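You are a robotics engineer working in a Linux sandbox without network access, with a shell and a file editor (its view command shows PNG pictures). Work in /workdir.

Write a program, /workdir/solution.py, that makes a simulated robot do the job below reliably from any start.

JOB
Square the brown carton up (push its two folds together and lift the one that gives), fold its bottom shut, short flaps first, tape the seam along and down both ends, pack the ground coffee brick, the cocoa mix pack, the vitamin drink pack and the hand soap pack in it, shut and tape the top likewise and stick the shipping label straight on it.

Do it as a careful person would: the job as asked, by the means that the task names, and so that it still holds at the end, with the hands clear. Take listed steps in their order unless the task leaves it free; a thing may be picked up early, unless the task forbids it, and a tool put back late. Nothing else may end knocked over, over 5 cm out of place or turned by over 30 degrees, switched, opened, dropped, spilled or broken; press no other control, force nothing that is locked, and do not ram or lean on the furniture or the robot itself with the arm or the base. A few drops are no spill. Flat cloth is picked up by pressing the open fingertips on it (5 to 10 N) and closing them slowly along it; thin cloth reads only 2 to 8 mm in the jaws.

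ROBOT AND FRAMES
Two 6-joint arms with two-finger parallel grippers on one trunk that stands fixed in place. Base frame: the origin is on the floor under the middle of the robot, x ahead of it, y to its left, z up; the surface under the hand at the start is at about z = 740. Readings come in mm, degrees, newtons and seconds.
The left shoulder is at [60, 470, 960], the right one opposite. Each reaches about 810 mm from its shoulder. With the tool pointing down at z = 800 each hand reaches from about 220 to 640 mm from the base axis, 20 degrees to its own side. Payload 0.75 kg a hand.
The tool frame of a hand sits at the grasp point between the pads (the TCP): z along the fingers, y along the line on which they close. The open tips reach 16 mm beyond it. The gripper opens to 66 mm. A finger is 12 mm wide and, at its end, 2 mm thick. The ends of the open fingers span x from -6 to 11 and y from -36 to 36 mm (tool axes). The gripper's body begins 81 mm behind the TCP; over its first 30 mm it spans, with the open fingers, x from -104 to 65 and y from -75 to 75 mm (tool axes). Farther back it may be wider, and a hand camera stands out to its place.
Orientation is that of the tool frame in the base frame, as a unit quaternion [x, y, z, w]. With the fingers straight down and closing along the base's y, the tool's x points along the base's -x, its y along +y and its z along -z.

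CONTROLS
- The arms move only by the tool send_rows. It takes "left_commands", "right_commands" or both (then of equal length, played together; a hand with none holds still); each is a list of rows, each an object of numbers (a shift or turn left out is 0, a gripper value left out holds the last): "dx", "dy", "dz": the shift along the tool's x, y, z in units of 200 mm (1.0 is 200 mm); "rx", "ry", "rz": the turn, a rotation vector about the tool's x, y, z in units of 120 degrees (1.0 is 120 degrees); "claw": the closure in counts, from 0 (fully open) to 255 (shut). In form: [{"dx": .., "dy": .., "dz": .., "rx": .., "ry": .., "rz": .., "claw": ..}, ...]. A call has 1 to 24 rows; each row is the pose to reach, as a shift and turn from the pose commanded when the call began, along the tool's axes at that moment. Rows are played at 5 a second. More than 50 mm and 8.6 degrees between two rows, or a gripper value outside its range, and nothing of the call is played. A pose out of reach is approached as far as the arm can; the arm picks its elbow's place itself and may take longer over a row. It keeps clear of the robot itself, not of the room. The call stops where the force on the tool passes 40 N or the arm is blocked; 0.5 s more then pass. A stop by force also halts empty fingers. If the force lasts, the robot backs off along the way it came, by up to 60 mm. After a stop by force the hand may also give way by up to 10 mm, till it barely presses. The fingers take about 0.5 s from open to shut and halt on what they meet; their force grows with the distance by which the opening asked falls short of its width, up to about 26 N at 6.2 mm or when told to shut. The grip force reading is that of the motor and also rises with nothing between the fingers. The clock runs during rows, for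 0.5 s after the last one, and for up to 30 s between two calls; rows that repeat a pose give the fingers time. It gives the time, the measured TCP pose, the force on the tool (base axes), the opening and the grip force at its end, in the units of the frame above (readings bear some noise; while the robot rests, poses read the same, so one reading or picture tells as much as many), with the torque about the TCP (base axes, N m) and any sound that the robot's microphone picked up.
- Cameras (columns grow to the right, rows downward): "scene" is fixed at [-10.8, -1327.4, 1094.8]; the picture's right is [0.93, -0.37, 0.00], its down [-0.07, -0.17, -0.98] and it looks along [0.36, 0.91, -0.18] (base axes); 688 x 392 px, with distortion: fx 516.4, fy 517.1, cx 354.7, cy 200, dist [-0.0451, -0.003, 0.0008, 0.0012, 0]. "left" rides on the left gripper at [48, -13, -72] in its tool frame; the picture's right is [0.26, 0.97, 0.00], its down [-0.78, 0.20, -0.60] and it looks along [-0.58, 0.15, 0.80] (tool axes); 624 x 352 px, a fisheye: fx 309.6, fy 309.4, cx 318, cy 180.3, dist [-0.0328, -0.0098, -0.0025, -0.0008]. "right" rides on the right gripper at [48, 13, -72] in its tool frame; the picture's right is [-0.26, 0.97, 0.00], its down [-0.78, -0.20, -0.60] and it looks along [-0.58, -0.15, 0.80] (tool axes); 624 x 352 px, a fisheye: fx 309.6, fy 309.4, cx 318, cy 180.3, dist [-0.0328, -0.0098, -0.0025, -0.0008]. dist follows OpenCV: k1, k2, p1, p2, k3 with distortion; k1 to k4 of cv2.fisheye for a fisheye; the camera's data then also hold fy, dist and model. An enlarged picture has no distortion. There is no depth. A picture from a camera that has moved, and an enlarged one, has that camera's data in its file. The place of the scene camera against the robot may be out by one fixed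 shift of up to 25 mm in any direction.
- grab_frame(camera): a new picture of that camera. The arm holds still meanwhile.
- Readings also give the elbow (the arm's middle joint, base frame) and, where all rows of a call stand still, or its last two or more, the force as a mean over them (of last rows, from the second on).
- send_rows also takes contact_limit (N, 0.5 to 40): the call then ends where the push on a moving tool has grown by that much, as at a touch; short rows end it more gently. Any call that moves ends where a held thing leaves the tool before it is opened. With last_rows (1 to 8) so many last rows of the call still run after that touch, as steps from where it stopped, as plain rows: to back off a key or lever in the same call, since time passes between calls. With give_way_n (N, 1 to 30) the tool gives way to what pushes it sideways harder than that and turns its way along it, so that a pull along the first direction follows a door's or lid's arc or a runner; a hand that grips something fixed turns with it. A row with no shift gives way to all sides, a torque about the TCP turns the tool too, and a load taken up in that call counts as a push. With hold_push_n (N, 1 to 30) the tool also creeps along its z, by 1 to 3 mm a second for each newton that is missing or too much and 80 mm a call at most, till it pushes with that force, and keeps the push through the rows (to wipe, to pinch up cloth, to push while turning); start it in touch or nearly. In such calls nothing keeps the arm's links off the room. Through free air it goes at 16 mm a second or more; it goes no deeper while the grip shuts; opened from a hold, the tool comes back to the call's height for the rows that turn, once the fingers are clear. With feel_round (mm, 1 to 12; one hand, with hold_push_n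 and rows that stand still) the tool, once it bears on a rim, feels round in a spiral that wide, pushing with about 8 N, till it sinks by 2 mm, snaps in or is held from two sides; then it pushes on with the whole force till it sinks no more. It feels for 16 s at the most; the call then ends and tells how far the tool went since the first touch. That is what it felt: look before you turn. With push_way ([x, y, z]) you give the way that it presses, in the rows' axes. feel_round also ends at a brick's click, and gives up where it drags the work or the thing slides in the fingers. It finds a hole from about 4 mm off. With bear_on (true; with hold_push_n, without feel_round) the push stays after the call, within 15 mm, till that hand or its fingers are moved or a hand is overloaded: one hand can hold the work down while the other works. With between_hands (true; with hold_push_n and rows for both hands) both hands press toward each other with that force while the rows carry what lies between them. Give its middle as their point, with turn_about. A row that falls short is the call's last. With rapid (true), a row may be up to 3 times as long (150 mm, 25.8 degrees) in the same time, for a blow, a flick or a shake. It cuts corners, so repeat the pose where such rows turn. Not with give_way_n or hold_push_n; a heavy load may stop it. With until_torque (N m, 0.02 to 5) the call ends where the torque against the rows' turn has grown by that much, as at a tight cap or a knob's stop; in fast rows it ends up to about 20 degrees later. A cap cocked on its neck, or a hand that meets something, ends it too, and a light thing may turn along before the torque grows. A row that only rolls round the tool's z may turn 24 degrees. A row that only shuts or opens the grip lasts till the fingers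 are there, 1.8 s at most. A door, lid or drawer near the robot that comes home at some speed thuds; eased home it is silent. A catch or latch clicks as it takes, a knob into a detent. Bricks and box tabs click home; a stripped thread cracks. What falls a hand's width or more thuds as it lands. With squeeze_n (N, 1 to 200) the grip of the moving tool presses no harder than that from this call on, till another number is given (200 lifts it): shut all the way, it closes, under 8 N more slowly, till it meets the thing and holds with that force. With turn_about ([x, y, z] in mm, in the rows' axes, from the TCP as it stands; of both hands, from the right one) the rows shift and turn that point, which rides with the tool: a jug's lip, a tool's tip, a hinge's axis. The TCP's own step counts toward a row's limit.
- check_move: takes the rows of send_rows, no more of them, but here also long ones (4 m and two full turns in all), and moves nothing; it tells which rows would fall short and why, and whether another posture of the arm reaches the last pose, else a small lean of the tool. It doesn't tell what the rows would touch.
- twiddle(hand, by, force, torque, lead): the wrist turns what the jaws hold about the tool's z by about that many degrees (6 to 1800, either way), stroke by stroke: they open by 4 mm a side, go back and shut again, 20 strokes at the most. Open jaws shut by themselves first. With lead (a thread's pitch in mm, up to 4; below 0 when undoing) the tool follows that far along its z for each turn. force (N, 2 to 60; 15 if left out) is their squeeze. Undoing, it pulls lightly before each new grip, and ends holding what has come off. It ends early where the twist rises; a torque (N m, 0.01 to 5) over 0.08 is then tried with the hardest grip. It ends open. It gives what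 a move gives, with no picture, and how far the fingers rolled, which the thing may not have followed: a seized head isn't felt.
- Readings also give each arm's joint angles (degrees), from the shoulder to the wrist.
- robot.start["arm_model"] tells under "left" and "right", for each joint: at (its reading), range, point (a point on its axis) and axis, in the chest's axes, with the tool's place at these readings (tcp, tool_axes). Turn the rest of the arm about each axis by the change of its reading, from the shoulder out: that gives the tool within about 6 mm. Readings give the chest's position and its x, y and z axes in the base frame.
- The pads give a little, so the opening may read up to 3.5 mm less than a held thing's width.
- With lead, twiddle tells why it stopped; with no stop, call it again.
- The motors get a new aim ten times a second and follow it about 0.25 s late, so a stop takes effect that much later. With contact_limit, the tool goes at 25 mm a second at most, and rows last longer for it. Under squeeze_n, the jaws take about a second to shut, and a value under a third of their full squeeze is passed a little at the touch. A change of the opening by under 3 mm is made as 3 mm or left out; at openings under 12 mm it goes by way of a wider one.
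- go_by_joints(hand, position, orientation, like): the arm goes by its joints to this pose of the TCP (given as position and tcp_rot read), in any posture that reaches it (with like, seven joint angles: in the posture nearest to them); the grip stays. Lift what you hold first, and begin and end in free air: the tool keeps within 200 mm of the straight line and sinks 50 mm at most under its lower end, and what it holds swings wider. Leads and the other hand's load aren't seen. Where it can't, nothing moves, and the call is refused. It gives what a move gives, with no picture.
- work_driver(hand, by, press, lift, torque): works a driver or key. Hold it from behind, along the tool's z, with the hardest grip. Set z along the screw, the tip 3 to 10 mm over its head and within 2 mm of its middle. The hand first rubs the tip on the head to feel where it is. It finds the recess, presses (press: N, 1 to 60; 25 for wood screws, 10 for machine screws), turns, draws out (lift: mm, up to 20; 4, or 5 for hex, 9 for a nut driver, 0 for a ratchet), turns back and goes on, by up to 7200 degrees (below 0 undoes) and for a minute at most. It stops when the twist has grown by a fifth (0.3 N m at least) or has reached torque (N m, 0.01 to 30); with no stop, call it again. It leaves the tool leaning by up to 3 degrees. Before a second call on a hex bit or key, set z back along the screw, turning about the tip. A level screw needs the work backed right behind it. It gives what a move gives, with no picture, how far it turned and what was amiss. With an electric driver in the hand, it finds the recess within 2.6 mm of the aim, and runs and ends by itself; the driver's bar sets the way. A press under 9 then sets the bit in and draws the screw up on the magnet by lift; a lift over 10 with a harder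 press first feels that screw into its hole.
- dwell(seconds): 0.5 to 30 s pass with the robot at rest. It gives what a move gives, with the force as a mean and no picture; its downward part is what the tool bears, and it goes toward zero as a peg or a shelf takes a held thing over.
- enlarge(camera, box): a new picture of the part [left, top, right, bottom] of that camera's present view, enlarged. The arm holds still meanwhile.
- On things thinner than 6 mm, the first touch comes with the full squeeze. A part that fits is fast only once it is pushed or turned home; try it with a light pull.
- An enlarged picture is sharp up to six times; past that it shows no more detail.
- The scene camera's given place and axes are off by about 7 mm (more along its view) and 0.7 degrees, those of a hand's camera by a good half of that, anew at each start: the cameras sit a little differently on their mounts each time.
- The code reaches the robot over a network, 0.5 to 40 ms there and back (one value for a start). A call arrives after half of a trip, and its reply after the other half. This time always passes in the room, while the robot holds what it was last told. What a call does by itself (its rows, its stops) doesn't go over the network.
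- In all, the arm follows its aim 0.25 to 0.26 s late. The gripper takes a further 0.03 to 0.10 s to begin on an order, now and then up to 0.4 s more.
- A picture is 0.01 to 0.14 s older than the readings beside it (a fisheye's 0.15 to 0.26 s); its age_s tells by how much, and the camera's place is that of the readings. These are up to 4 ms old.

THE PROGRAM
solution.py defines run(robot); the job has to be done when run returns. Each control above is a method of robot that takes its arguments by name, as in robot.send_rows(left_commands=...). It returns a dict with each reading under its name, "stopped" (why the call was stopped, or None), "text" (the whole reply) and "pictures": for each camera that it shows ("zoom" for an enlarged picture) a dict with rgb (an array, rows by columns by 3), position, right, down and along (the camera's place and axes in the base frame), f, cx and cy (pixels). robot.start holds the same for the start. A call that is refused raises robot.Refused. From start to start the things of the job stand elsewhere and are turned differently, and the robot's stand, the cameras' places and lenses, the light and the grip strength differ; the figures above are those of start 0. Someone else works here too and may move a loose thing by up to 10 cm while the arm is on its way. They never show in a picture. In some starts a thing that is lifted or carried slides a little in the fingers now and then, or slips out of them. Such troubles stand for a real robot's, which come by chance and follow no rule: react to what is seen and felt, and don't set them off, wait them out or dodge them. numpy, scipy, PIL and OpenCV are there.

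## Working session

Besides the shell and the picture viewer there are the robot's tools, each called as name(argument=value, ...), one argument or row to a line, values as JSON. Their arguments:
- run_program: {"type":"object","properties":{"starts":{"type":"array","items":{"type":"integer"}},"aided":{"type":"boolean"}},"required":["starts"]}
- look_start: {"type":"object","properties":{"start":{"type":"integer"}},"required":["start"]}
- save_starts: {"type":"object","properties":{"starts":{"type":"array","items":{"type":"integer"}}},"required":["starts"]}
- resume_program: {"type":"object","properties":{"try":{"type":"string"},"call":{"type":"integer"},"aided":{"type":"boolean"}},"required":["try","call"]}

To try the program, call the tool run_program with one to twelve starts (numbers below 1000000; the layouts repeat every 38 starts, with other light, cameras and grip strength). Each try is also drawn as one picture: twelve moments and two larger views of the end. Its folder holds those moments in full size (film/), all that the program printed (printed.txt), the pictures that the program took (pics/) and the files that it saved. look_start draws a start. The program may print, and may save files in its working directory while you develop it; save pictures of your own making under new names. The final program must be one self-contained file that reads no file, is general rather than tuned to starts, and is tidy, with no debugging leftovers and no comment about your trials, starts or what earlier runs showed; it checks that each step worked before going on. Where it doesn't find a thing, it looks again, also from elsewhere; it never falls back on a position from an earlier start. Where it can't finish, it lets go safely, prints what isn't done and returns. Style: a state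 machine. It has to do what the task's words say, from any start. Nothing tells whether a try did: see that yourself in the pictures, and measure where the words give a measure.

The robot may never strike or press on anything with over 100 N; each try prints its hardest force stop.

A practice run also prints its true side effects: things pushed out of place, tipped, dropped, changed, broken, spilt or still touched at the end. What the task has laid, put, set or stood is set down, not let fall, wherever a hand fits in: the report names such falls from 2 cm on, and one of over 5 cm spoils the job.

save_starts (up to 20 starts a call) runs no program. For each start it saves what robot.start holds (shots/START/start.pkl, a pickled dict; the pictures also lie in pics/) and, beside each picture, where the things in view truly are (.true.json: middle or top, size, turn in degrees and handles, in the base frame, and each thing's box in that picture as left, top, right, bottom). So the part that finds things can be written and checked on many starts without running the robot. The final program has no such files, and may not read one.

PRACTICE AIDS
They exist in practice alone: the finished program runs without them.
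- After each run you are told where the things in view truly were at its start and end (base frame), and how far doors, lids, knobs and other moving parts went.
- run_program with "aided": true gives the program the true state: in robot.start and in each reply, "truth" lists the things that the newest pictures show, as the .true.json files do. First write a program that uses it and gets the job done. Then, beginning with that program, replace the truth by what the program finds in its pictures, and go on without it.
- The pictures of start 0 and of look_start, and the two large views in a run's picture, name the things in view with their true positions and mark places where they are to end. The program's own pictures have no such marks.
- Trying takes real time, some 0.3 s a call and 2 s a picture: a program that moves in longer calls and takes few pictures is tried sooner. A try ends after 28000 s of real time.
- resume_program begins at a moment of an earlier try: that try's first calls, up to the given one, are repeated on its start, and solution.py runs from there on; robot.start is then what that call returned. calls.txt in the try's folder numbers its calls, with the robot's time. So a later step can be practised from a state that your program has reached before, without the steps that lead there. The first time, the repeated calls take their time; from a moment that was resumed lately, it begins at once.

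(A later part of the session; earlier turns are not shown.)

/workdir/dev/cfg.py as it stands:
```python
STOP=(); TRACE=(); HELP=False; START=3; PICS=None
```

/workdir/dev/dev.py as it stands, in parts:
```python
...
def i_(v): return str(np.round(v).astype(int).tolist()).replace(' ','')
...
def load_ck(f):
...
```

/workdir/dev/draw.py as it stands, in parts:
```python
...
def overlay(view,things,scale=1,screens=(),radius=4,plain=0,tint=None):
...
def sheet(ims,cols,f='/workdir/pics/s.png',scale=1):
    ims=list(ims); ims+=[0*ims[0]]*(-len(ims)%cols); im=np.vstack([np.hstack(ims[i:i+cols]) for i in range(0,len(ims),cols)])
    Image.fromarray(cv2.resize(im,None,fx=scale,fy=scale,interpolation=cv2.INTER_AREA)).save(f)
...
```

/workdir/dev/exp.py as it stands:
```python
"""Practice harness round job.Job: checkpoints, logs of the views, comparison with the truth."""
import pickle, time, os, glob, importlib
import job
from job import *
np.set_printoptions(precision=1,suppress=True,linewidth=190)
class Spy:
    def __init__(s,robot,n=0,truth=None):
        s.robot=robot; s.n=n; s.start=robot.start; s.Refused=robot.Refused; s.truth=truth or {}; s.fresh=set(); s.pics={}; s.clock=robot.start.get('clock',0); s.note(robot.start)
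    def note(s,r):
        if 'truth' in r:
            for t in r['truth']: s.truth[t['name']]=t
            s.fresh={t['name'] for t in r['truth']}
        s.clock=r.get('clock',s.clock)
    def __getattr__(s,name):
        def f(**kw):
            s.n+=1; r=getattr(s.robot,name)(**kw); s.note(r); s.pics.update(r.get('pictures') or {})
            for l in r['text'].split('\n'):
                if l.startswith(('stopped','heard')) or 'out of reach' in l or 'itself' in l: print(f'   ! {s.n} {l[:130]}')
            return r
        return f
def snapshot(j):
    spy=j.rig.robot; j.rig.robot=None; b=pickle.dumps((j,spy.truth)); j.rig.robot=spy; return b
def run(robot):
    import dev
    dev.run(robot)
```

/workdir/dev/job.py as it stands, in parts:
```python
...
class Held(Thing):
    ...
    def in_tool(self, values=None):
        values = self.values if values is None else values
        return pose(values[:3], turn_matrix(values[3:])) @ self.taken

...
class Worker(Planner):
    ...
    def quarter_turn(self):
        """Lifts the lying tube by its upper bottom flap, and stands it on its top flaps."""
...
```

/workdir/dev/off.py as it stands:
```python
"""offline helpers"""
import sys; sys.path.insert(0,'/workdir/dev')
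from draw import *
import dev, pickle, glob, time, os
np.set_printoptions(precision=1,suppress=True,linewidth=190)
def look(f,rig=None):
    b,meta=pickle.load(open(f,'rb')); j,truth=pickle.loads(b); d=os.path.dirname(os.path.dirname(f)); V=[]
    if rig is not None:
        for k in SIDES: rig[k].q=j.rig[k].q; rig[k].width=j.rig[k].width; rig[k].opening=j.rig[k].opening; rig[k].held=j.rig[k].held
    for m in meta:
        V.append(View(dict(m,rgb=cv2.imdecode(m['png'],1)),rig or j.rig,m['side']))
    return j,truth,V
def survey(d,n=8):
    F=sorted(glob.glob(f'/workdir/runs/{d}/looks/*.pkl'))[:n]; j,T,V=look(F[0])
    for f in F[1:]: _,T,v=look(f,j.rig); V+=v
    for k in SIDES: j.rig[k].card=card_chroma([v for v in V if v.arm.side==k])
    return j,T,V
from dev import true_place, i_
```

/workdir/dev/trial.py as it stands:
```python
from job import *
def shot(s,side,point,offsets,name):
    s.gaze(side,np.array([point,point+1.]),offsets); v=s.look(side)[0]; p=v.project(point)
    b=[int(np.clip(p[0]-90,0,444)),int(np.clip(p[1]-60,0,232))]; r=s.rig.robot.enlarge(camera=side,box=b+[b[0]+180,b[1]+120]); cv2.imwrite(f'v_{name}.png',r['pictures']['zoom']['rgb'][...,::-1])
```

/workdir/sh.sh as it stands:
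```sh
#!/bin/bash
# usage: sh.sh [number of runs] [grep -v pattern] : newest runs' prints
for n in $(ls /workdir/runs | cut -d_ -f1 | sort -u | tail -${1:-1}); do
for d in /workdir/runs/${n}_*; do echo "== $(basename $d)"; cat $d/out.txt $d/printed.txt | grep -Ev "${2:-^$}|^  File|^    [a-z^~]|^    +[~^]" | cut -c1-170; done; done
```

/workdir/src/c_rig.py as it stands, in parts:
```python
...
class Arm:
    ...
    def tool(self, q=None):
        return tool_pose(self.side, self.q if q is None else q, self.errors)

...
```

run_program(
  starts=[0,5,13,2],
  aided=true,
)

```text
start 0: the program ran to its end; ended at 494 s after 287 calls; force stops 0; side effects: none; picture: runs/090_start0/film.png
truly, at the start (base frame, mm): brown carton middle [420.0, -235.0, 742.0], turned -90.0 degrees; ground coffee brick middle [357.0, -82.0, 760.0], turned -180.0 degrees; brown carton inside top [375.0, -235.0, 818.0], turned -90.0 degrees; cocoa mix pack middle [340.0, 152.0, 758.0], turned -61.0 degrees; vitamin drink pack middle [445.0, -30.0, 755.0], turned -90.0 degrees; hand soap pack middle [308.0, 38.0, 755.0], turned -145.0 degrees; shipping label middle [545.0, 0.0, 815.0], turned -90.0 degrees; label feeder middle [571.0, 0.0, 777.0], turned -90.0 degrees; brown carton back wall middle [420.0, -385.0, 751.0], turned to 178.0 degrees (shut 90.0, open 0.0); brown carton back bottom flap middle [331.0, -385.0, 751.0], turned to 0.0 degrees (shut 90.0, open 0.0); brown carton front bottom flap middle [331.0, -235.0, 742.0], turned to 0.0 degrees (shut 90.0, open 0.0); brown carton left wall middle [420.0, -200.0, 748.0], turned to 2.0 degrees (shut 90.0, open 0.0); brown carton left bottom flap middle [335.0, -200.0, 748.0], turned to 0.0 degrees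 (shut 90.0, open 0.0); brown carton right wall middle [420.0, -420.0, 744.0], turned to 2.0 degrees (shut 90.0, open 0.0); brown carton right bottom flap middle [335.0, -420.0, 744.0], turned to -0.0 degrees (shut 90.0, open 0.0); brown carton back top flap middle [509.0, -385.0, 751.0], turned to 0.0 degrees (shut 90.0, open 0.0)
truly, at the end (base frame, mm): brown carton middle [394.0, -311.0, 890.0], turned 159.0 degrees; ground coffee brick middle [326.0, 265.0, 760.0], turned -1.0 degrees; brown carton inside top [377.0, -353.0, 814.0], turned 159.0 degrees; cocoa mix pack middle [548.0, 263.0, 758.0], turned 0.0 degrees; vitamin drink pack middle [532.0, 171.0, 755.0], turned -31.0 degrees; hand soap pack middle [427.0, 264.0, 755.0], turned 180.0 degrees; shipping label middle [545.0, 0.0, 815.0], turned -90.0 degrees; brown carton front bottom flap middle [362.0, -394.0, 890.0], turned to -0.2 degrees (shut 90.0, open 0.0); brown carton front top flap middle [426.0, -228.0, 889.0], turned to 1.3 degrees (shut 90.0, open 0.0); brown carton left bottom flap middle [449.0, -424.0, 815.0], turned to 0.0 degrees (shut 90.0, open 0.0); brown carton left wall middle [480.0, -344.0, 815.0], turned to 74.9 degrees (shut 90.0, open 0.0); brown carton left top flap middle [510.0, -265.0, 816.0], turned to 1.3 degrees (shut 90.0, open 0.0); brown carton right bottom flap middle [241.0, -343.0, 817.0], turned to -0.0 degrees (shut 90.0, open 0.0); brown carton right wall middle [271.0, -264.0, 816.0], turned to 74.9 degrees (shut 90.0, open 0.0); brown carton back bottom flap middle [325.0, -380.0, 743.0], turned to 1.2 degrees (shut 90.0, open 0.0); brown carton back wall middle [357.0, -297.0, 742.0], turned to 105.1 degrees (shut 90.0, open 0.0)
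truly, parts that move: brown carton back wall turns from 90 (shut) to 0 (open) degrees: 178 at the start, 45 to 178 on the way, 105.1 at the end; brown carton back bottom flap turns from 90 (shut) to 0 (open) degrees: 0 at the start, -9.8 to 10.6 on the way, 1.2 at the end; brown carton front bottom flap turns from 90 (shut) to 0 (open) degrees: 0 at the start, -0.6 to 0.1 on the way, -0.2 at the end; brown carton left wall turns from 90 (shut) to 0 (open) degrees: 2 at the start, 2 to 135 on the way, 74.9 at the end; brown carton left bottom flap turns from 90 (shut) to 0 (open) degrees: 0 at the start, 0 to 0 on the way, 0 at the end; brown carton right wall turns from 90 (shut) to 0 (open) degrees: 2 at the start, 2 to 135 on the way, 74.9 at the end; brown carton right bottom flap turns from 90 (shut) to 0 (open) degrees: -0 at the start, -0 to -0 on the way, -0 at the end; brown carton back top flap turns from 90 (shut) to 0 (open) degrees: 0 at the start, -0.2 to 1.3 on the way, 1.3 at the end

start 5: the program ran to its end; ended at 407 s after 259 calls; force stops 0; side effects: none; picture: runs/090_start5/film.png
truly, at the start (base frame, mm): brown carton middle [414.0, -76.0, 742.0], turned -67.0 degrees; ground coffee brick middle [351.0, 153.0, 760.0], turned 85.0 degrees; brown carton inside top [373.0, -93.0, 818.0], turned -67.0 degrees; cocoa mix pack middle [387.0, 307.0, 758.0], turned 129.0 degrees; vitamin drink pack middle [478.0, 152.0, 755.0], turned 86.0 degrees; hand soap pack middle [585.0, 290.0, 755.0], turned -43.0 degrees; shipping label middle [643.0, 143.0, 815.0], turned -72.0 degrees; brown carton left bottom flap middle [322.0, -76.0, 748.0], turned to 0.0 degrees (shut 90.0, open 0.0); brown carton front bottom flap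 middle [332.0, -110.0, 742.0], turned to 0.0 degrees (shut 90.0, open 0.0); brown carton left wall middle [400.0, -44.0, 748.0], turned to 2.0 degrees (shut 90.0, open 0.0); brown carton back bottom flap middle [390.0, -249.0, 751.0], turned to 0.0 degrees (shut 90.0, open 0.0); brown carton back wall middle [472.0, -214.0, 751.0], turned to 178.0 degrees (shut 90.0, open 0.0); brown carton right bottom flap middle [407.0, -279.0, 744.0], turned to -0.0 degrees (shut 90.0, open 0.0); brown carton left top flap middle [478.0, -11.0, 748.0], turned to 0.0 degrees (shut 90.0, open 0.0); brown carton right wall middle [485.0, -247.0, 744.0], turned to 2.0 degrees (shut 90.0, open 0.0); brown carton front top flap middle [496.0, -42.0, 742.0], turned to 0.0 degrees (shut 90.0, open 0.0)
truly, at the end (base frame, mm): brown carton middle [365.0, -127.0, 742.0], turned -80.0 degrees; ground coffee brick middle [546.0, 407.0, 760.0], turned 120.0 degrees; cocoa mix pack middle [387.0, 307.0, 758.0], turned 129.0 degrees; vitamin drink pack middle [426.0, 420.0, 755.0], turned -178.0 degrees; hand soap pack middle [585.0, 290.0, 755.0], turned -43.0 degrees; shipping label middle [643.0, 143.0, 815.0], turned -72.0 degrees
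truly, parts that move: brown carton left bottom flap turns from 90 (shut) to 0 (open) degrees: 0 at the start, 0 to 0 on the way, 0 at the end; brown carton front bottom flap turns from 90 (shut) to 0 (open) degrees: 0 at the start, 0 to 0.1 on the way, 0.1 at the end; brown carton left wall turns from 90 (shut) to 0 (open) degrees: 2 at the start, 2 to 135 on the way, 77.7 at the end; brown carton back bottom flap turns from 90 (shut) to 0 (open) degrees: 0 at the start, 0 to 0.1 on the way, 0.1 at the end; brown carton back wall turns from 90 (shut) to 0 (open) degrees: 178 at the start, 45 to 178 on the way, 102.3 at the end; brown carton right bottom flap turns from 90 (shut) to 0 (open) degrees: -0 at the start, -0 to -0 on the way, -0 at the end; brown carton left top flap turns from 90 (shut) to 0 (open) degrees: 0 at the start, 0 to 0 on the way, 0 at the end; brown carton right wall turns from 90 (shut) to 0 (open) degrees: 2 at the start, 2 to 135 on the way, 77.7 at the end

start 13: the program ran to its end; ended at 2150 s after 1249 calls; force stops 0; side effects: none; picture: runs/090_start13/film.png
truly, at the start (base frame, mm): brown carton middle [380.0, -203.0, 742.0], turned 23.0 degrees; ground coffee brick middle [338.0, 23.0, 760.0], turned 2.0 degrees; brown carton inside top [398.0, -244.0, 818.0], turned 23.0 degrees; cocoa mix pack middle [322.0, 152.0, 758.0], turned -155.0 degrees; vitamin drink pack middle [494.0, 144.0, 755.0], turned 96.0 degrees; hand soap pack middle [437.0, 304.0, 755.0], turned -178.0 degrees; shipping label middle [603.0, 86.0, 815.0], turned -110.0 degrees; brown carton left wall middle [348.0, -216.0, 748.0], turned to 2.0 degrees (shut 90.0, open 0.0); brown carton left bottom flap middle [381.0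, -295.0, 748.0], turned to 0.0 degrees (shut 90.0, open 0.0); brown carton front bottom flap middle [415.0, -285.0, 742.0], turned to 0.0 degrees (shut 90.0, open 0.0); brown carton left top flap middle [315.0, -138.0, 748.0], turned to 0.0 degrees (shut 90.0, open 0.0); brown carton back wall middle [518.0, -144.0, 751.0], turned to 178.0 degrees (shut 90.0, open 0.0); brown carton front top flap middle [346.0, -121.0, 742.0], turned to 0.0 degrees (shut 90.0, open 0.0); brown carton back bottom flap middle [553.0, -226.0, 751.0], turned to 0.0 degrees (shut 90.0, open 0.0); brown carton back top flap middle [484.0, -62.0, 751.0], turned to 0.0 degrees (shut 90.0, open 0.0); brown carton right bottom flap middle [584.0, -209.0, 744.0], turned to -0.0 degrees (shut 90.0, open 0.0)
truly, at the end (base frame, mm): brown carton middle [403.0, -11.0, 792.0], turned -15.0 degrees; brown carton inside top [384.0, -85.0, 748.0], turned -15.0 degrees; vitamin drink pack middle [438.0, 371.0, 755.0], turned -180.0 degrees; shipping label middle [402.0, -46.0, 846.0], turned -106.0 degrees; red tape gun middle [534.0, -475.0, 769.0], turned 10.0 degrees; brown carton back top flap middle [378.0, -124.0, 843.0], turned to 89.9 degrees (shut 90.0, open 0.0); brown carton back wall middle [369.0, -161.0, 792.0], turned to 91.9 degrees (shut 90.0, open 0.0); brown carton right top flap middle [457.0, -106.0, 839.0], turned to 90.0 degrees (shut 90.0, open 0.0); brown carton right wall middle [494.0, -115.0, 792.0], turned to 88.1 degrees (shut 90.0, open 0.0); brown carton front top flap middle [394.0, -48.0, 843.0], turned to 90.3 degrees (shut 90.0, open 0.0); brown carton left top flap middle [315.0, -66.0, 839.0], turned to 90.0 degrees (shut 90.0, open 0.0); brown carton back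 bottom flap middle [378.0, -124.0, 742.0], turned to 90.0 degrees (shut 90.0, open 0.0)
truly, parts that move: brown carton left wall turns from 90 (shut) to 0 (open) degrees: 2 at the start, 2 to 135 on the way, 88.1 at the end; brown carton left bottom flap turns from 90 (shut) to 0 (open) degrees: 0 at the start, 0 to 134 on the way, 89.7 at the end; brown carton front bottom flap turns from 90 (shut) to 0 (open) degrees: 0 at the start, -54.1 to 90.3 on the way, 90 at the end; brown carton left top flap turns from 90 (shut) to 0 (open) degrees: 0 at the start, 0 to 124.6 on the way, 90 at the end; brown carton back wall turns from 90 (shut) to 0 (open) degrees: 178 at the start, 45 to 178 on the way, 91.9 at the end; brown carton front top flap turns from 90 (shut) to 0 (open) degrees: 0 at the start, -58.1 to 90.3 on the way, 90.3 at the end; brown carton back bottom flap turns from 90 (shut) to 0 (open) degrees: 0 at the start, -54.3 to 90.8 on the way, 90 at the end; brown carton back top flap turns from 90 (shut) to 0 (open) degrees: 0 at the start, -58.6 to 90.5 on the way, 89.9 at the end

start 2: the program ran to its end; ended at 459 s after 300 calls; force stops 0; side effects: none; picture: runs/090_start2/film.png
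truly, at the start (base frame, mm): brown carton middle [406.0, -326.0, 742.0], turned -102.0 degrees; ground coffee brick middle [336.0, -91.0, 760.0], turned 156.0 degrees; brown carton inside top [363.0, -316.0, 818.0], turned -102.0 degrees; cocoa mix pack middle [331.0, 96.0, 758.0], turned -79.0 degrees; vitamin drink pack middle [446.0, -118.0, 755.0], turned -96.0 degrees; hand soap pack middle [454.0, 99.0, 755.0], turned -102.0 degrees; shipping label middle [537.0, -42.0, 815.0], turned -95.0 degrees; brown carton back bottom flap middle [288.0, -453.0, 751.0], turned to 0.0 degrees (shut 90.0, open 0.0); brown carton back wall middle [375.0, -472.0, 751.0], turned to 178.0 degrees (shut 90.0, open 0.0); brown carton front bottom flap middle [320.0, -307.0, 742.0], turned to 0.0 degrees (shut 90.0, open 0.0); brown carton left bottom flap middle [331.0, -273.0, 748.0], turned to 0.0 degrees (shut 90.0, open 0.0); brown carton left wall middle [414.0, -291.0, 748.0], turned to 2.0 degrees (shut 90.0, open 0.0); brown carton back top flap middle [461.0, -491.0, 751.0], turned to 0.0 degrees (shut 90.0, open 0.0); brown carton front top flap middle [493.0, -345.0, 742.0], turned to 0.0 degrees (shut 90.0, open 0.0); brown carton left top flap middle [497.0, -309.0, 748.0], turned to 0.0 degrees (shut 90.0, open 0.0); label feeder middle [563.0, -44.0, 777.0], turned -95.0 degrees
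truly, at the end (base frame, mm): brown carton middle [452.0, -223.0, 742.0], turned -151.0 degrees; ground coffee brick middle [641.0, 221.0, 760.0], turned -180.0 degrees; brown carton inside top [431.0, -184.0, 818.0], turned -151.0 degrees; cocoa mix pack middle [518.0, 223.0, 758.0], turned 1.0 degrees; vitamin drink pack middle [580.0, 132.0, 755.0], turned -30.0 degrees; hand soap pack middle [400.0, 238.0, 755.0], turned 0.0 degrees; shipping label middle [537.0, -42.0, 815.0], turned -95.0 degrees; brown carton back top flap middle [364.0, -373.0, 751.0], turned to 0.0 degrees (shut 90.0, open 0.0); brown carton front top flap middle [495.0, -301.0, 742.0], turned to 0.1 degrees (shut 90.0, open 0.0); brown carton back wall middle [321.0, -296.0, 751.0], turned to 178.0 degrees (shut 90.0, open 0.0); brown carton left top flap middle [524.0, -281.0, 749.0], turned to -0.4 degrees (shut 90.0, open 0.0); carton leaflet middle [706.0, -429.0, 873.0], turned -88.0 degrees; brown carton left wall middle [483.0, -206.0, 748.0], turned to 2.0 degrees (shut 90.0, open 0.0); brown carton back bottom flap middle [278.0, -218.0, 751.0], turned to 0.0 degrees (shut 90.0, open 0.0); brown carton right bottom flap middle [249.0, -238.0, 744.0], turned to -0.0 degrees (shut 90.0, open 0.0); brown carton front bottom flap middle [409.0, -145.0, 742.0], turned to 0.1 degrees (shut 90.0, open 0.0)
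truly, parts that move: brown carton back bottom flap turns from 90 (shut) to 0 (open) degrees: 0 at the start, 0 to 0 on the way, 0 at the end; brown carton back wall turns from 90 (shut) to 0 (open) degrees: 178 at the start, 178 to 178 on the way, 178 at the end; brown carton front bottom flap turns from 90 (shut) to 0 (open) degrees: 0 at the start, 0 to 0.1 on the way, 0.1 at the end; brown carton left bottom flap turns from 90 (shut) to 0 (open) degrees: 0 at the start, 0 to 0 on the way, -0 at the end; brown carton left wall turns from 90 (shut) to 0 (open) degrees: 2 at the start, 2 to 2 on the way, 2 at the end; brown carton back top flap turns from 90 (shut) to 0 (open) degrees: 0 at the start, 0 to 0 on the way, 0 at the end; brown carton front top flap turns from 90 (shut) to 0 (open) degrees: 0 at the start, 0 to 0.1 on the way, 0.1 at the end; brown carton left top flap turns from 90 (shut) to 0 (open) degrees: 0 at the start, -0.4 to 0 on the way, -0.4 at the end
```

```bash
cd /workdir; ./sh.sh 1 'heard: .*rip| see carton| aim ' | cut -c1-130 | head -150
```

```text
== 090_start0
0 t=0 LOOK_ROUND
  39 see tape g 52/66 [581,-644,11] by [1,-4,1] err[-7,8,1]
40 t=88 MAKE_ROOM
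  43 see cocoa  57/67 [328,157,119] by [-1,0,0] err[-12,5,0]
  50 see cocoa  56/60 [1,0,0,1,-2,0] by [1,0,0,1,-2,0] err[-13,5,-3]
55 t=108 MAKE_ROOM
  58 see cocoa  46/46 [536,270,-179] by [3,0,1] err[-12,7,1]
  61 see hand s 43/70 [299,43,36] by [1,1,0] err[-9,5,1]
  71 see hand s 62/62 [0,0,0,-1,0,0] by [0,0,0,-1,0,0] err[-11,5,0]
75 t=132 MAKE_ROOM
  78 see hand s 36/36 [415,269,0] by [-1,-1,0] err[-12,5,0]
  81 see ground 44/72 [349,-78,0] by [1,0,-1] err[-8,4,0]
  93 see ground 26/55 [1,0,0,-1,1,-1] by [1,0,0,-1,1,-1] err[-14,6,1]
97 t=169 MAKE_ROOM
  101 see ground 46/46 [312,270,-180] by [1,1,0] err[-14,5,1]
109 t=206 MAKE_ROOM
  112 see vitami 49/50 [382,70,91] by [3,-3,1] err[-10,5,1]
  115 see vitami 58/61 [382,70,90] by [0,0,0] err[-10,5,0]
  125 see vitami 47/68 [-1,0,2,-1,1,0] by [-1,0,2,-1,1,0] err[-11,6,-5]
131 t=233 MAKE_ROOM
  134 see vitami 34/50 [521,177,150] by [7,-5,0] err[-11,6,1]
135 t=238 SLIDE_CARTON
143 t=250 SLIDE_CARTON
146 t=253 SQUARE_UP
173 t=299 CHECK_SQUARE
  179 insp 0.80 tube [337,-178,-84,81,0,0,0,0] err [-10,-9,1,4,0,0,0,0] 
179 t=306 STAND_UP
192 t=346 CHECK_SQUARE
CHECK_SQUARE: the carton is not to be seen as it should be
204 t=360 RECOVER
208 t=368 CHECK_SQUARE
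  214 insp 0.52 tube [366,-285,-110,91,0,0,0,0] err [-26,26,-89,16,0,0,0,0] tilt 180
214 t=374 STAND_UP
STAND_UP: the right hand has no flap in its jaws
218 t=386 RECOVER
223 t=396 CHECK_SQUARE
CHECK_SQUARE: the carton is not to be seen as it should be
235 t=412 RECOVER
239 t=420 CHECK_SQUARE
CHECK_SQUARE: the carton is not to be seen as it should be
251 t=436 RECOVER
255 t=445 CHECK_SQUARE
CHECK_SQUARE: the carton is not to be seen as it should be
267 t=461 RECOVER
271 t=469 CHECK_SQUARE
CHECK_SQUARE: the carton is not to be seen as it should be
283 t=485 GIVE_UP
Not done: taping the bottom, packing the ground coffee brick, packing the cocoa mix pack, packing the vitamin drink pack, packing 
== 090_start13
0 t=0 LOOK_ROUND
  39 see tape g 69/75 [687,-498,12] by [2,6,2] err[2,5,0]
40 t=87 MAKE_ROOM
  43 see ground 68/68 [336,24,3] by [0,1,0] err[-2,1,1]
  52 see ground 63/63 [0,1,3,1,2,0] by [0,1,3,1,2,0] err[-3,4,-3]
57 t=111 MAKE_ROOM
  60 see ground 47/60 [556,360,1] by [3,0,1] err[-4,4,0]
  63 see cocoa  62/69 [319,153,25] by [0,0,0] err[-3,1,0]
  73 see cocoa  62/64 [1,1,-2,1,0,1] by [1,1,-2,1,0,1] err[-4,1,0]
78 t=136 MAKE_ROOM
  81 see cocoa  40/58 [316,345,0] by [3,0,0] err[-3,2,-1]
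  84 see vitami 70/72 [492,145,95] by [1,-1,0] err[-2,1,-1]
  97 see vitami 51/53 [1,1,2,2,-1,0] by [1,1,2,2,-1,0] err[-1,2,-1]
101 t=168 MAKE_ROOM
  104 see vitami 34/50 [434,373,180] by [15,0,5] err[-4,2,0]
105 t=176 SLIDE_CARTON
116 t=198 SLIDE_CARTON
126 t=218 SLIDE_CARTON
137 t=231 SLIDE_CARTON
149 t=252 SLIDE_CARTON
157 t=263 SLIDE_CARTON
160 t=266 SQUARE_UP
185 t=311 CHECK_SQUARE
  191 insp 0.78 tube [355,-142,-85,82,0,0,0,0] err [-1,-9,0,4,0,0,0,0] 
191 t=318 STAND_UP
203 t=350 CHECK_SQUARE
  209 insp 0.81 uptur [378,-56,-17,82,-2,-2,-2,0] err [-3,2,0,0,-2,-2,-2,1] 
209 t=356 SPREAD_FLAPS
  215 insp 0.81 uptur [378,-56,-17,82,-3,-3,-1,0] err [-2,1,0,0,-3,-3,-2,1] 
225 t=383 FOLD_SHORT_FLAPS
  231 insp 0.80 uptur [374,-62,-16,88,-3,0,-30,-36] err [-3,1,1,0,-3,0,2,-3] 
238 t=403 FOLD_SHORT_FLAPS
  244 insp 0.87 uptur [369,-66,-15,87,71,1,-31,-35] err [-2,1,1,0,2,1,1,-3] 
251 t=426 FOLD_SHORT_FLAPS
  257 insp 0.80 uptur [385,-67,-10,87,71,71,-31,-35] err [-2,2,0,0,3,1,1,-3] 
257 t=433 FOLD_LONG_FLAPS
   lag right [-2. -3. -3.]
   lag left [3. 4. 0.]
   lag span [-6. -1.  6.]
277 t=488 FETCH_GUN
  283 insp 0.66 uptur [379,-72,-7,87,90,90,90,90] err [-1,1,1,-1,0,0,0,0] 
  286 see tape g 66/75 [686,-498,12] by [1,8,2] err[2,5,0]
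  289 see tape g 65/98 [689,-497,12] by [2,1,0] err[4,6,0]
294 t=510 TAPE_SEAM
   ! 328 heard: snap
331 t=580 PUT_GUN_BACK
  336 see tape g BAD 4/19 [-1,-1,-4,0,2,-1] by [-1,-1,-4,0,2,-1] err[3,12,18]
  344 see tape g 67/75 [684,-497,12] by [2,6,2] err[1,5,0]
344 t=598 CHECK_TAPE
  350 insp 0.80 uptur [379,-68,-7,87,90,90,90,90] err [-3,1,1,0,0,0,0,0] 
   gains [18 20 43]
   gains [31 29 27]
   gains [ 4  4  4 15 28 36 40 42 46 47 47 46]
The tape has a gap at the seam
   lag span [-9. -4.  6.]
364 t=636 FETCH_GUN
  370 insp 0.68 uptur [380,-78,-7,87,90,90,90,90] err [-1,1,1,-1,0,0,0,0] 
  373 see tape g 68/75 [684,-498,12] by [1,8,2] err[0,4,0]
  376 see tape g 71/100 [688,-498,12] by [4,1,0] err[5,5,0]
381 t=658 TAPE_SEAM
   ! 413 heard: snap
416 t=728 PUT_GUN_BACK
  421 see tape g BAD 7/15 [0,0,4,-1,-5,1] by [0,0,4,-1,-5,1] err[10,11,5]
  431 see tape g 67/75 [685,-498,12] by [3,6,2] err[2,5,0]
431 t=747 CHECK_TAPE
  437 insp 0.71 uptur [380,-71,-7,87,90,90,90,90] err [-3,1,1,0,0,0,0,0] 
   gains [18 22 49]
   gains [33 32 31]
   gains [ 5  4  3 17 30 37 40 43 46 47 45 46]
The tape has a gap at the seam
   lag span [-10.  -4.   7.]
451 t=786 FETCH_GUN
  457 insp 0.64 uptur [381,-80,-7,87,90,90,90,90] err [-2,1,1,-1,0,0,0,0] 
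  460 see tape g 63/75 [684,-498,12] by [1,8,2] err[1,4,0]
  463 see tape g 66/94 [688,-497,12] by [4,0,0] err[5,5,0]
468 t=807 TAPE_SEAM
   ! 505 heard: snap
508 t=881 PUT_GUN_BACK
  513 see tape g BAD 7/19 [0,-1,-3,0,0,-1] by [0,-1,-3,0,0,-1] err[5,13,14]
  521 see tape g 65/76 [681,-495,12] by [1,7,2] err[1,5,0]
521 t=898 CHECK_TAPE
  527 insp 0.76 uptur [382,-73,-7,87,90,90,90,90] err [-3,1,1,0,0,0,0,0] 
   gains [16 25 52]
   gains [32 33 32]
   gains [ 0  0  3 18 29 35 40 43 46 44 44 45]
The tape has a gap at the seam
   lag span [-8. -3.  7.]
541 t=937 FETCH_GUN
  547 insp 0.64 uptur [382,-82,-8,87,90,90,90,90] err [-2,1,0,-1,0,0,0,0] 
  550 see tape g 66/77 [681,-496,12] by [1,8,2] err[2,4,0]
  553 see tape g 69/101 [685,-496,12] by [4,0,0] err[5,5,0]
558 t=958 TAPE_SEAM
   ! 594 heard: snap
597 t=1031 PUT_GUN_BACK
  604 see tape g BAD 5/15 [0,0,2,0,-3,1] by [0,0,2,0,-3,1] err[7,9,10]
  612 see tape g 66/76 [683,-496,12] by [1,6,2] err[0,5,0]
612 t=1050 CHECK_TAPE
  618 insp 0.72 uptur [384,-75,-7,87,90,90,90,90] err [-2,1,2,-1,0,0,0,0] 
   gains [20 41 47]
   gains [30 29 32]
```

```bash
cd /workdir; sed -n '/^612/,$p' runs/090_start13/out.txt | grep -Ev 'heard: .*rip| see (carton|tape)| aim |insp 0.[6-9]|lag ' | cut -c1-110 | tr '\n' '|' | cut -c1-4500; echo; for s in 5 2; do echo == $s; sed -n '/SLIDE_CARTON/,$p' runs/090_start$s/out.txt | cut -c1-130 | head -36; done
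```

```text
612 t=1050 CHECK_TAPE|   gains [20 41 47]|   gains [30 29 32]|   gains [ 4  3  4 16 28 35 41 45 45 47 46 45]|627 t=1074 TURN_OVER|639 t=1115 CHECK_TURN|646 t=1128 SPREAD_FLAPS|667 t=1172 PACK|   inside [np.float32(0.0), np.float32(0.0), np.float32(0.44), np.float32(0.0)]|  680 see ground 40/50 [554,360,1] by [-2,0,0] err[-6,4,0]|  693 see ground 41/43 [-1,1,5,1,-4,0] by [-1,1,5,1,-4,0] err[1,1,1]|701 t=1224 PACK|   inside [np.float32(0.81), np.float32(0.0), np.float32(1.37), np.float32(0.0)]|  714 see cocoa  42/56 [315,345,1] by [-1,0,0] err[-4,2,0]|  723 see cocoa  47/48 [0,1,1,1,-1,1] by [0,1,1,1,-1,1] err[0,2,1]|731 t=1269 PACK|   inside [np.float32(0.79), np.float32(0.9), np.float32(0.86), np.float32(0.0)]|  744 see hand s 34/56 [434,307,182] by [1,1,0] err[-3,3,0]|  754 see hand s 36/41 [0,0,-1,0,4,-1] by [0,0,-1,0,4,-1] err[-1,1,4]|760 t=1313 PACK|   inside [np.float32(0.83), np.float32(0.93), np.float32(0.74), np.float32(0.94)]|770 t=1325 SPREAD_FLAPS|787 t=1352 FOLD_SHORT_FLAPS|800 t=1373 FOLD_SHORT_FLAPS|813 t=1392 FOLD_SHORT_FLAPS|819 t=1398 FOLD_LONG_FLAPS|839 t=1453 FETCH_GUN|856 t=1475 TAPE_SEAM|   ! 894 heard: snap|897 t=1552 PUT_GUN_BACK|911 t=1574 CHECK_TAPE|   gains [56 51 46]|   gains [39 36 38]|   gains [ 7  5 12 25 35 40 43 46 45 45 45 41]|The tape has a gap at the seam|930 t=1607 FETCH_GUN|947 t=1629 TAPE_SEAM|   ! 980 heard: snap|983 t=1701 PUT_GUN_BACK|999 t=1726 CHECK_TAPE|   gains [55 49 50]|   gains [42 39 46]|   gains [ 8  5 14 26 36 40 43 44 46 44 42 40]|The tape has a gap at the seam|1018 t=1759 FETCH_GUN|1035 t=1780 TAPE_SEAM|   ! 1070 heard: snap|1070 t=1852 PUT_GUN_BACK|1084 t=1875 CHECK_TAPE|   gains [54 50 46]|   gains [49 43 46]|   gains [ 6  5 12 25 34 40 44 45 45 45 42 39]|The tape has a gap at the seam|1103 t=1908 FETCH_GUN|1121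 t=1930 TAPE_SEAM|   ! 1163 heard: snap|1166 t=2011 PUT_GUN_BACK|1178 t=2027 CHECK_TAPE|   gains [53 50 45]|   gains [47 47 54]|   gains [ 8  6 13 26 36 39 42 45 46 43 42 37]|1193 t=2051 CLEAR_WAY|  1204 see label  37/60 [600,91,-20] by [0,0,0] err[-3,5,0]|1204 t=2071 FETCH_LABEL|1210 t=2085 STICK_LABEL|  1215 see shippi 48/48 [5,0,0,1,0,0] by [5,0,0,1,0,0] err[-2,-1,3]|1226 t=2116 PRESS_LABEL|  1248 see shippi 50/50 [400,-44,-16] by [6,2,-2] err[-2,2,0]|Not done: taping the bottom, taping the top|

== 5
107 t=178 SLIDE_CARTON
  110 see carton 80/89 [410,-76,-68,2,0,0,0,0] by [1,3,-3,0,0,0,0,0] err[-4,0,-1]
116 t=191 SLIDE_CARTON
  119 see carton 77/85 [372,-101,-63,2,0,0,0,0] by [-7,-1,2,0,0,0,0,0] err[-4,0,-1]
127 t=212 SLIDE_CARTON
  130 see carton 77/84 [411,-95,-86,2,0,0,0,0] by [0,2,-1,0,0,0,0,0] err[-3,0,-1]
136 t=223 SLIDE_CARTON
  139 see carton 83/88 [363,-123,-81,2,0,0,0,0] by [0,4,-1,0,0,0,0,0] err[-3,0,0]
139 t=226 SQUARE_UP
164 t=271 CHECK_SQUARE
  170 insp 0.75 tube [362,-139,-80,82,0,0,0,0] err [-3,-12,0,4,0,0,0,0] 
170 t=279 STAND_UP
   ! 171 right hand out of reach, approached as far as the arm can: row 12 (row 12: the arm can't take that pose from this posture
   ! 172 right hand out of reach, approached as far as the arm can: row 1 (row 1: the arm can't take that pose from this posture; 
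   ! 173 right hand out of reach, approached as far as the arm can: row 1 (row 1: the arm can't take that pose from this posture; 
STAND_UP: the right hand has no flap in its jaws
175 t=290 RECOVER
   ! 179 right hand out of reach, approached as far as the arm can: row 8 (row 8: joint 1 at its end (1 is at the shoulder); short
179 t=295 CHECK_SQUARE
CHECK_SQUARE: the carton is not to be seen as it should be
191 t=310 RECOVER
   ! 195 right hand out of reach, approached as far as the arm can: row 8 (row 8: the arm can't take that pose from this posture; 
195 t=318 CHECK_SQUARE
CHECK_SQUARE: the carton is not to be seen as it should be
207 t=332 RECOVER
   ! 211 right hand out of reach, approached as far as the arm can: row 14 (row 14: the arm can't take that pose from this posture
211 t=340 CHECK_SQUARE
CHECK_SQUARE: the carton is not to be seen as it should be
223 t=354 RECOVER
227 t=362 CHECK_SQUARE
CHECK_SQUARE: the carton is not to be seen as it should be
239 t=377 RECOVER
243 t=385 CHECK_SQUARE
CHECK_SQUARE: the carton is not to be seen as it should be
255 t=399 GIVE_UP
Not done: taping the bottom, packing the ground coffee brick, packing the cocoa mix pack, packing the vitamin drink pack, packing 
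== 2
245 t=379 SLIDE_CARTON
  248 see carton 85/85 [405,-324,-102,2,0,0,0,0] by [4,3,-2,0,0,0,0,0] err[-1,2,0]
256 t=397 SLIDE_CARTON
  259 see carton 57/70 [352,-96,-135,2,0,0,0,0] by [-4,-5,0,0,0,0,0,0] err[0,1,0]
265 t=410 SLIDE_CARTON
  268 see carton 77/79 [452,-222,-151,2,0,0,0,0] by [3,-2,-1,0,0,0,0,0] err[0,1,0]
SLIDE_CARTON: the left arm cannot reach [ 362. -192.  766.]
268 t=413 RECOVER
272 t=420 SLIDE_CARTON
  275 see carton 83/84 [451,-222,-151,2,0,0,0,0] by [5,0,-1,0,0,0,0,0] err[-1,1,0]
SLIDE_CARTON: the left arm cannot reach [ 362. -192.  766.]
275 t=423 RECOVER
279 t=430 SLIDE_CARTON
  282 see carton 80/85 [451,-222,-151,2,0,0,0,0] by [4,-1,-1,0,0,0,0,0] err[-1,1,0]
SLIDE_CARTON: the left arm cannot reach [ 362. -192.  766.]
282 t=433 RECOVER
286 t=440 SLIDE_CARTON
  289 see carton 82/84 [451,-222,-151,2,0,0,0,0] by [5,-1,-1,0,0,0,0,0] err[-1,1,0]
SLIDE_CARTON: the left arm cannot reach [ 362. -192.  766.]
289 t=443 RECOVER
293 t=450 SLIDE_CARTON
  296 see carton 82/85 [451,-222,-151,2,0,0,0,0] by [4,-1,-1,0,0,0,0,0] err[-1,1,0]
SLIDE_CARTON: the left arm cannot reach [ 362. -192.  766.]
296 t=452 GIVE_UP
Not done: squaring the carton up, taping the bottom, packing the ground coffee brick, packing the cocoa mix pack, packing the vita
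```

```bash
cd /workdir; sed -n 180,193p runs/090_start0/calls.txt | cut -c1-100; ls runs/090_start0/film; python3 - <<'P'
import sys; sys.path.insert(0,'dev')
from off import *
ims=[]
for n in (176,179,195,198):
    j,T,V=look(f'runs/090_start0/looks/{n:04d}.pkl'); ims.append(overlay(V[0],[j.carton],plain=.15))
sheet(ims,2); print(j.closing_spot,j.squaring_spot,j.near_edge)
P
```

```text
180 315.4 s send_rows
181 317.8 s send_rows
182 319.3 s send_rows
183 320.4 s send_rows
184 321.6 s send_rows
185 323.3 s send_rows
186 331.9 s send_rows
187 337.3 s send_rows
188 338.8 s send_rows
189 339.5 s send_rows
190 341.6 s send_rows
191 344.2 s send_rows
192 345.6 s send_rows
193 347.7 s send_rows
00_0s.png
01_19s.png
02_50s.png
03_94s.png
04_114s.png
05_150s.png
06_188s.png
07_233s.png
08_277s.png
09_337s.png
10_424s.png
11_494s.png
[360. -95. -11.] [ 335. -155.  -90.] 216.0
```

View /workdir/pics/s.png

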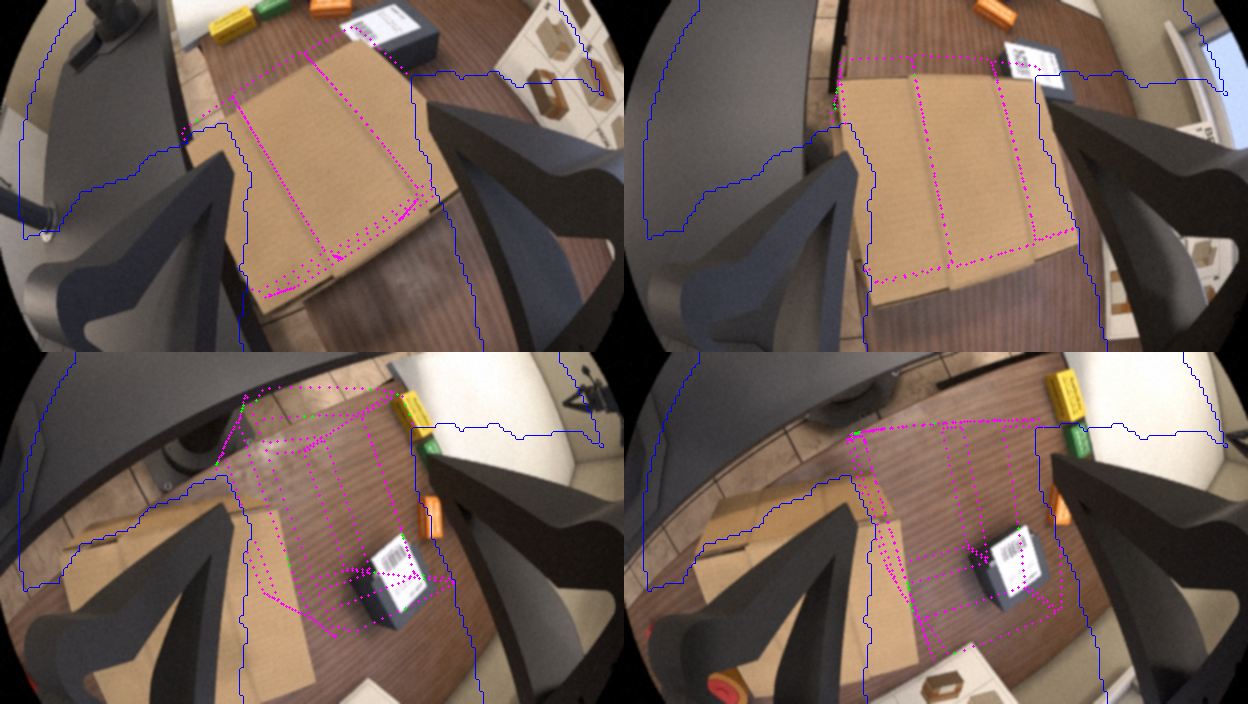

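```bash
cd /workdir; python3 - <<'P'
import sys; sys.path.insert(0,'dev')
from draw import *
ims=[cv2.resize(np.array(Image.open(f'runs/090_start0/film/{n}.png').convert('RGB')),(640,365)) for n in ('09_337s','10_424s')]
sheet(ims,2)
P
```

```text
(no output)
```

View /workdir/pics/s.png

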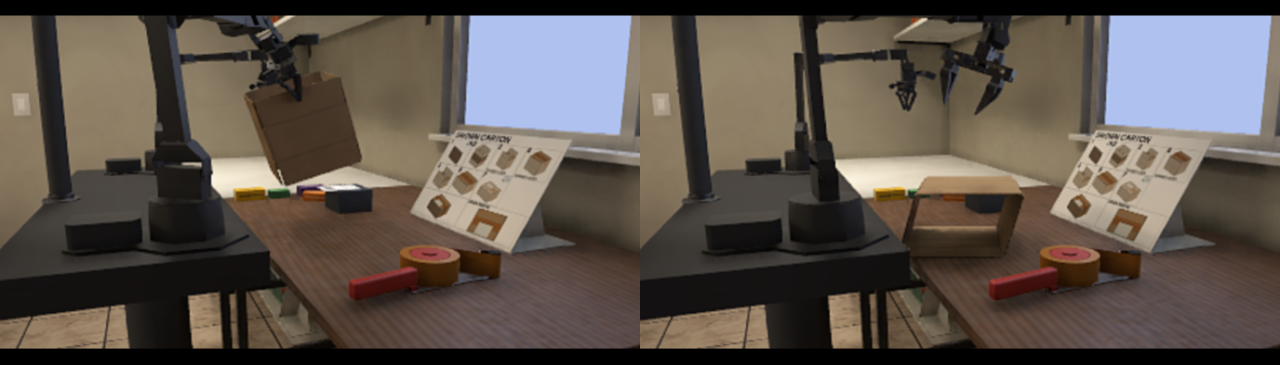

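```bash
cd /workdir; cat > an/turn.py <<'P'
import sys; sys.path.insert(0,'/workdir/dev')
from off import *
import dev
class Fake:
    Refused=KeyError; n=0; truth={}
def dry(j,log):
    def send(s,steps,options):
        for k in steps: a=s[k]; a.q=a.goal_q.copy(); a.commanded=steps[k][-1][0]; a.width=3
    def play(s,tracks,openings=None,**o):
        for k,t in tracks.items(): log(k,t); a=s[k]; a.goal_q=t[-1]; a.q=t[-1].copy(); a.width=3
    j.rig.__class__=type('R',(Rig,),dict(play=play)); j.__class__=Job
if __name__=='__main__':
  for f in sys.argv[1:]:
    j,T=dev.load_ck(glob.glob(f)[0]); print(f,i_(j.rig[RIGHT].q))
    def log(k,t):
        a=j.rig[k]
        print(len(t),' '.join(i_(q)+('%+d'%np.degrees(np.arcsin((a.tool(q)@a.held.in_tool())[2,0])) if a.held else '') for q in t[::max(1,len(t)//6)][1:]+[t[-1]]))
    dry(j,log); j.quarter_turn()
P
python3 an/turn.py 'runs/090_start0/ck/0179*' 'runs/090_start5/ck/0170*' 'runs/090_start13/ck/0191*'; python3 - <<'P'
import sys; sys.path.insert(0,'/workdir/dev')
from off import *
j,T=dev.load_ck(glob.glob('/workdir/runs/090_start5/ck/0175*')[0]); print(j.rig[RIGHT].q,j.rig[RIGHT].goal_q)
P
```

```text
runs/090_start0/ck/0179* [37,-45,135,32,45,94]
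33 [70,-56,122,-8,57,104] [99,-63,113,-44,67,109] [101,-48,123,-54,68,98] [102,-34,132,-63,68,88] [103,-20,141,-72,69,78] [104,-5,150,-80,69,68] [104,1,154,-84,69,66]
5 [99,5,154,-90,67,70] [96,7,154,-93,66,71] [93,8,153,-96,65,72] [91,9,153,-99,65,73] [91,9,153,-99,65,73]
2 [91,9,153,-99,65,73] [91,9,153,-99,65,73]
3 [90,5,153,-98,64,69] [90,4,152,-97,63,67] [90,4,152,-97,63,67]
6 [90,-2,152,-94,63,60]+0 [90,-5,151,-93,63,57]+0 [90,-7,151,-91,63,53]+0 [90,-10,150,-90,63,50]+0 [90,-12,149,-88,63,46]+0 [90,-12,149,-88,63,46]+0
53 [87,-30,128,-78,64,25]+19 [80,-37,115,-83,58,43]+57 [73,-44,100,-87,52,63]+82 [67,-39,95,-74,53,69]+73 [59,-24,96,-46,60,66]+50 [51,-7,97,-16,66,62]+14 [48,0,100,-4,65,61]+0
8 [48,0,102,-4,63,61]+0 [48,0,103,-4,62,61]+0 [48,1,104,-4,61,61]+0 [48,1,104,-4,60,61]+0 [48,1,105,-4,59,61]+0 [48,1,106,-4,58,61]+0 [48,2,107,-5,57,62]+0 [48,2,107,-5,57,62]+0
3 [48,2,107,-5,57,62]+0 [48,2,107,-5,57,62]+0 [48,2,107,-5,57,62]+0
4 [49,-1,104,-4,62,61] [49,-2,103,-4,64,61] [49,-3,101,-4,67,61] [49,-3,101,-4,67,61]
runs/090_start5/ck/0170* [44,-36,130,30,37,99]
34 [70,-51,119,-12,49,107] [95,-63,108,-51,60,114] [95,-49,118,-61,60,103] [95,-35,127,-70,61,92] [95,-20,136,-79,62,81] [96,-6,146,-88,63,70] [96,3,151,-94,63,66]
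5 [91,7,150,-100,62,70] [89,9,150,-102,61,71] [87,10,149,-105,60,72] [84,11,148,-107,60,72] [84,11,148,-107,60,72]
2 [84,11,148,-107,60,72] [84,11,148,-107,60,72]
3 [84,8,148,-106,59,69] [84,7,148,-106,58,67] [84,7,148,-106,58,67]
6 [84,1,147,-102,57,61]+0 [84,-1,147,-101,56,57]+0 [84,-3,146,-99,56,54]+0 [84,-6,145,-97,55,51]+0 [84,-8,145,-95,55,47]+0 [84,-8,145,-95,55,47]+0
43 [81,-24,126,-70,58,12]+6 [72,-24,117,-52,60,24]+25 [62,-24,108,-34,62,36]+34 [52,-24,98,-15,64,49]+27 [46,-15,92,-3,66,58]+11 [46,6,92,-3,66,58]+0 [46,6,92,-3,66,58]+0
8 [46,7,94,-3,63,58]+0 [46,7,94,-3,62,58]+0 [46,7,95,-3,61,58]+0 [46,7,96,-3,60,58]+0 [46,8,97,-3,59,58]+0 [46,8,98,-3,58,58]+0 [46,8,98,-3,57,58]+0 [46,8,98,-3,57,58]+0
3 [46,8,98,-3,57,58]+0 [46,8,98,-3,57,58]+0 [46,8,98,-3,57,58]+0
4 [46,6,96,-3,62,58] [46,4,95,-3,64,58] [46,3,93,-3,67,58] [46,3,93,-3,67,58]
runs/090_start13/ck/0191* [42,-35,131,30,39,96]
34 [71,-49,118,-11,53,105] [96,-60,107,-48,64,111] [96,-45,116,-57,65,99] [97,-31,124,-66,66,88] [97,-17,133,-75,67,77] [97,-3,141,-84,68,66] [97,6,146,-89,69,61]
5 [93,10,145,-94,67,65] [91,11,145,-97,66,65] [89,12,144,-99,65,66] [87,13,144,-101,64,67] [87,13,144,-101,64,67]
2 [87,13,144,-101,64,67] [87,13,144,-101,64,67]
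3 [86,10,143,-100,64,64] [86,9,143,-99,63,62] [86,9,143,-99,63,62]
6 [86,4,143,-97,63,56]+0 [86,2,142,-95,62,53]+0 [86,0,142,-94,62,50]+0 [86,-2,141,-93,62,47]+0 [86,-4,140,-91,62,44]+0 [86,-4,140,-91,62,44]+0
44 [84,-19,122,-71,67,14]+7 [76,-21,115,-55,68,28]+26 [68,-22,107,-39,68,43]+34 [59,-23,99,-22,69,59]+25 [52,-19,92,-8,70,71]+8 [52,3,92,-8,70,71]+1 [52,6,92,-8,70,71]+0
8 [52,6,94,-8,68,72]+0 [52,7,95,-8,66,72]+0 [52,7,96,-8,65,72]+0 [52,7,97,-8,64,72]+0 [52,7,98,-8,63,72]+0 [52,8,98,-8,62,72]+0 [52,8,99,-8,61,72]+0 [52,8,99,-8,61,72]+0
3 [52,8,99,-8,61,72]+0 [52,8,99,-8,61,72]+0 [52,8,99,-8,61,72]+0
4 [53,5,97,-8,66,72] [53,4,95,-8,69,72] [53,3,94,-8,71,72] [53,3,94,-8,71,72]
[ 94.4 -64.2 114.5 -53.2  58.5 114. ] [  83.5    6.6  147.8 -105.6   58.1   67.2]
```

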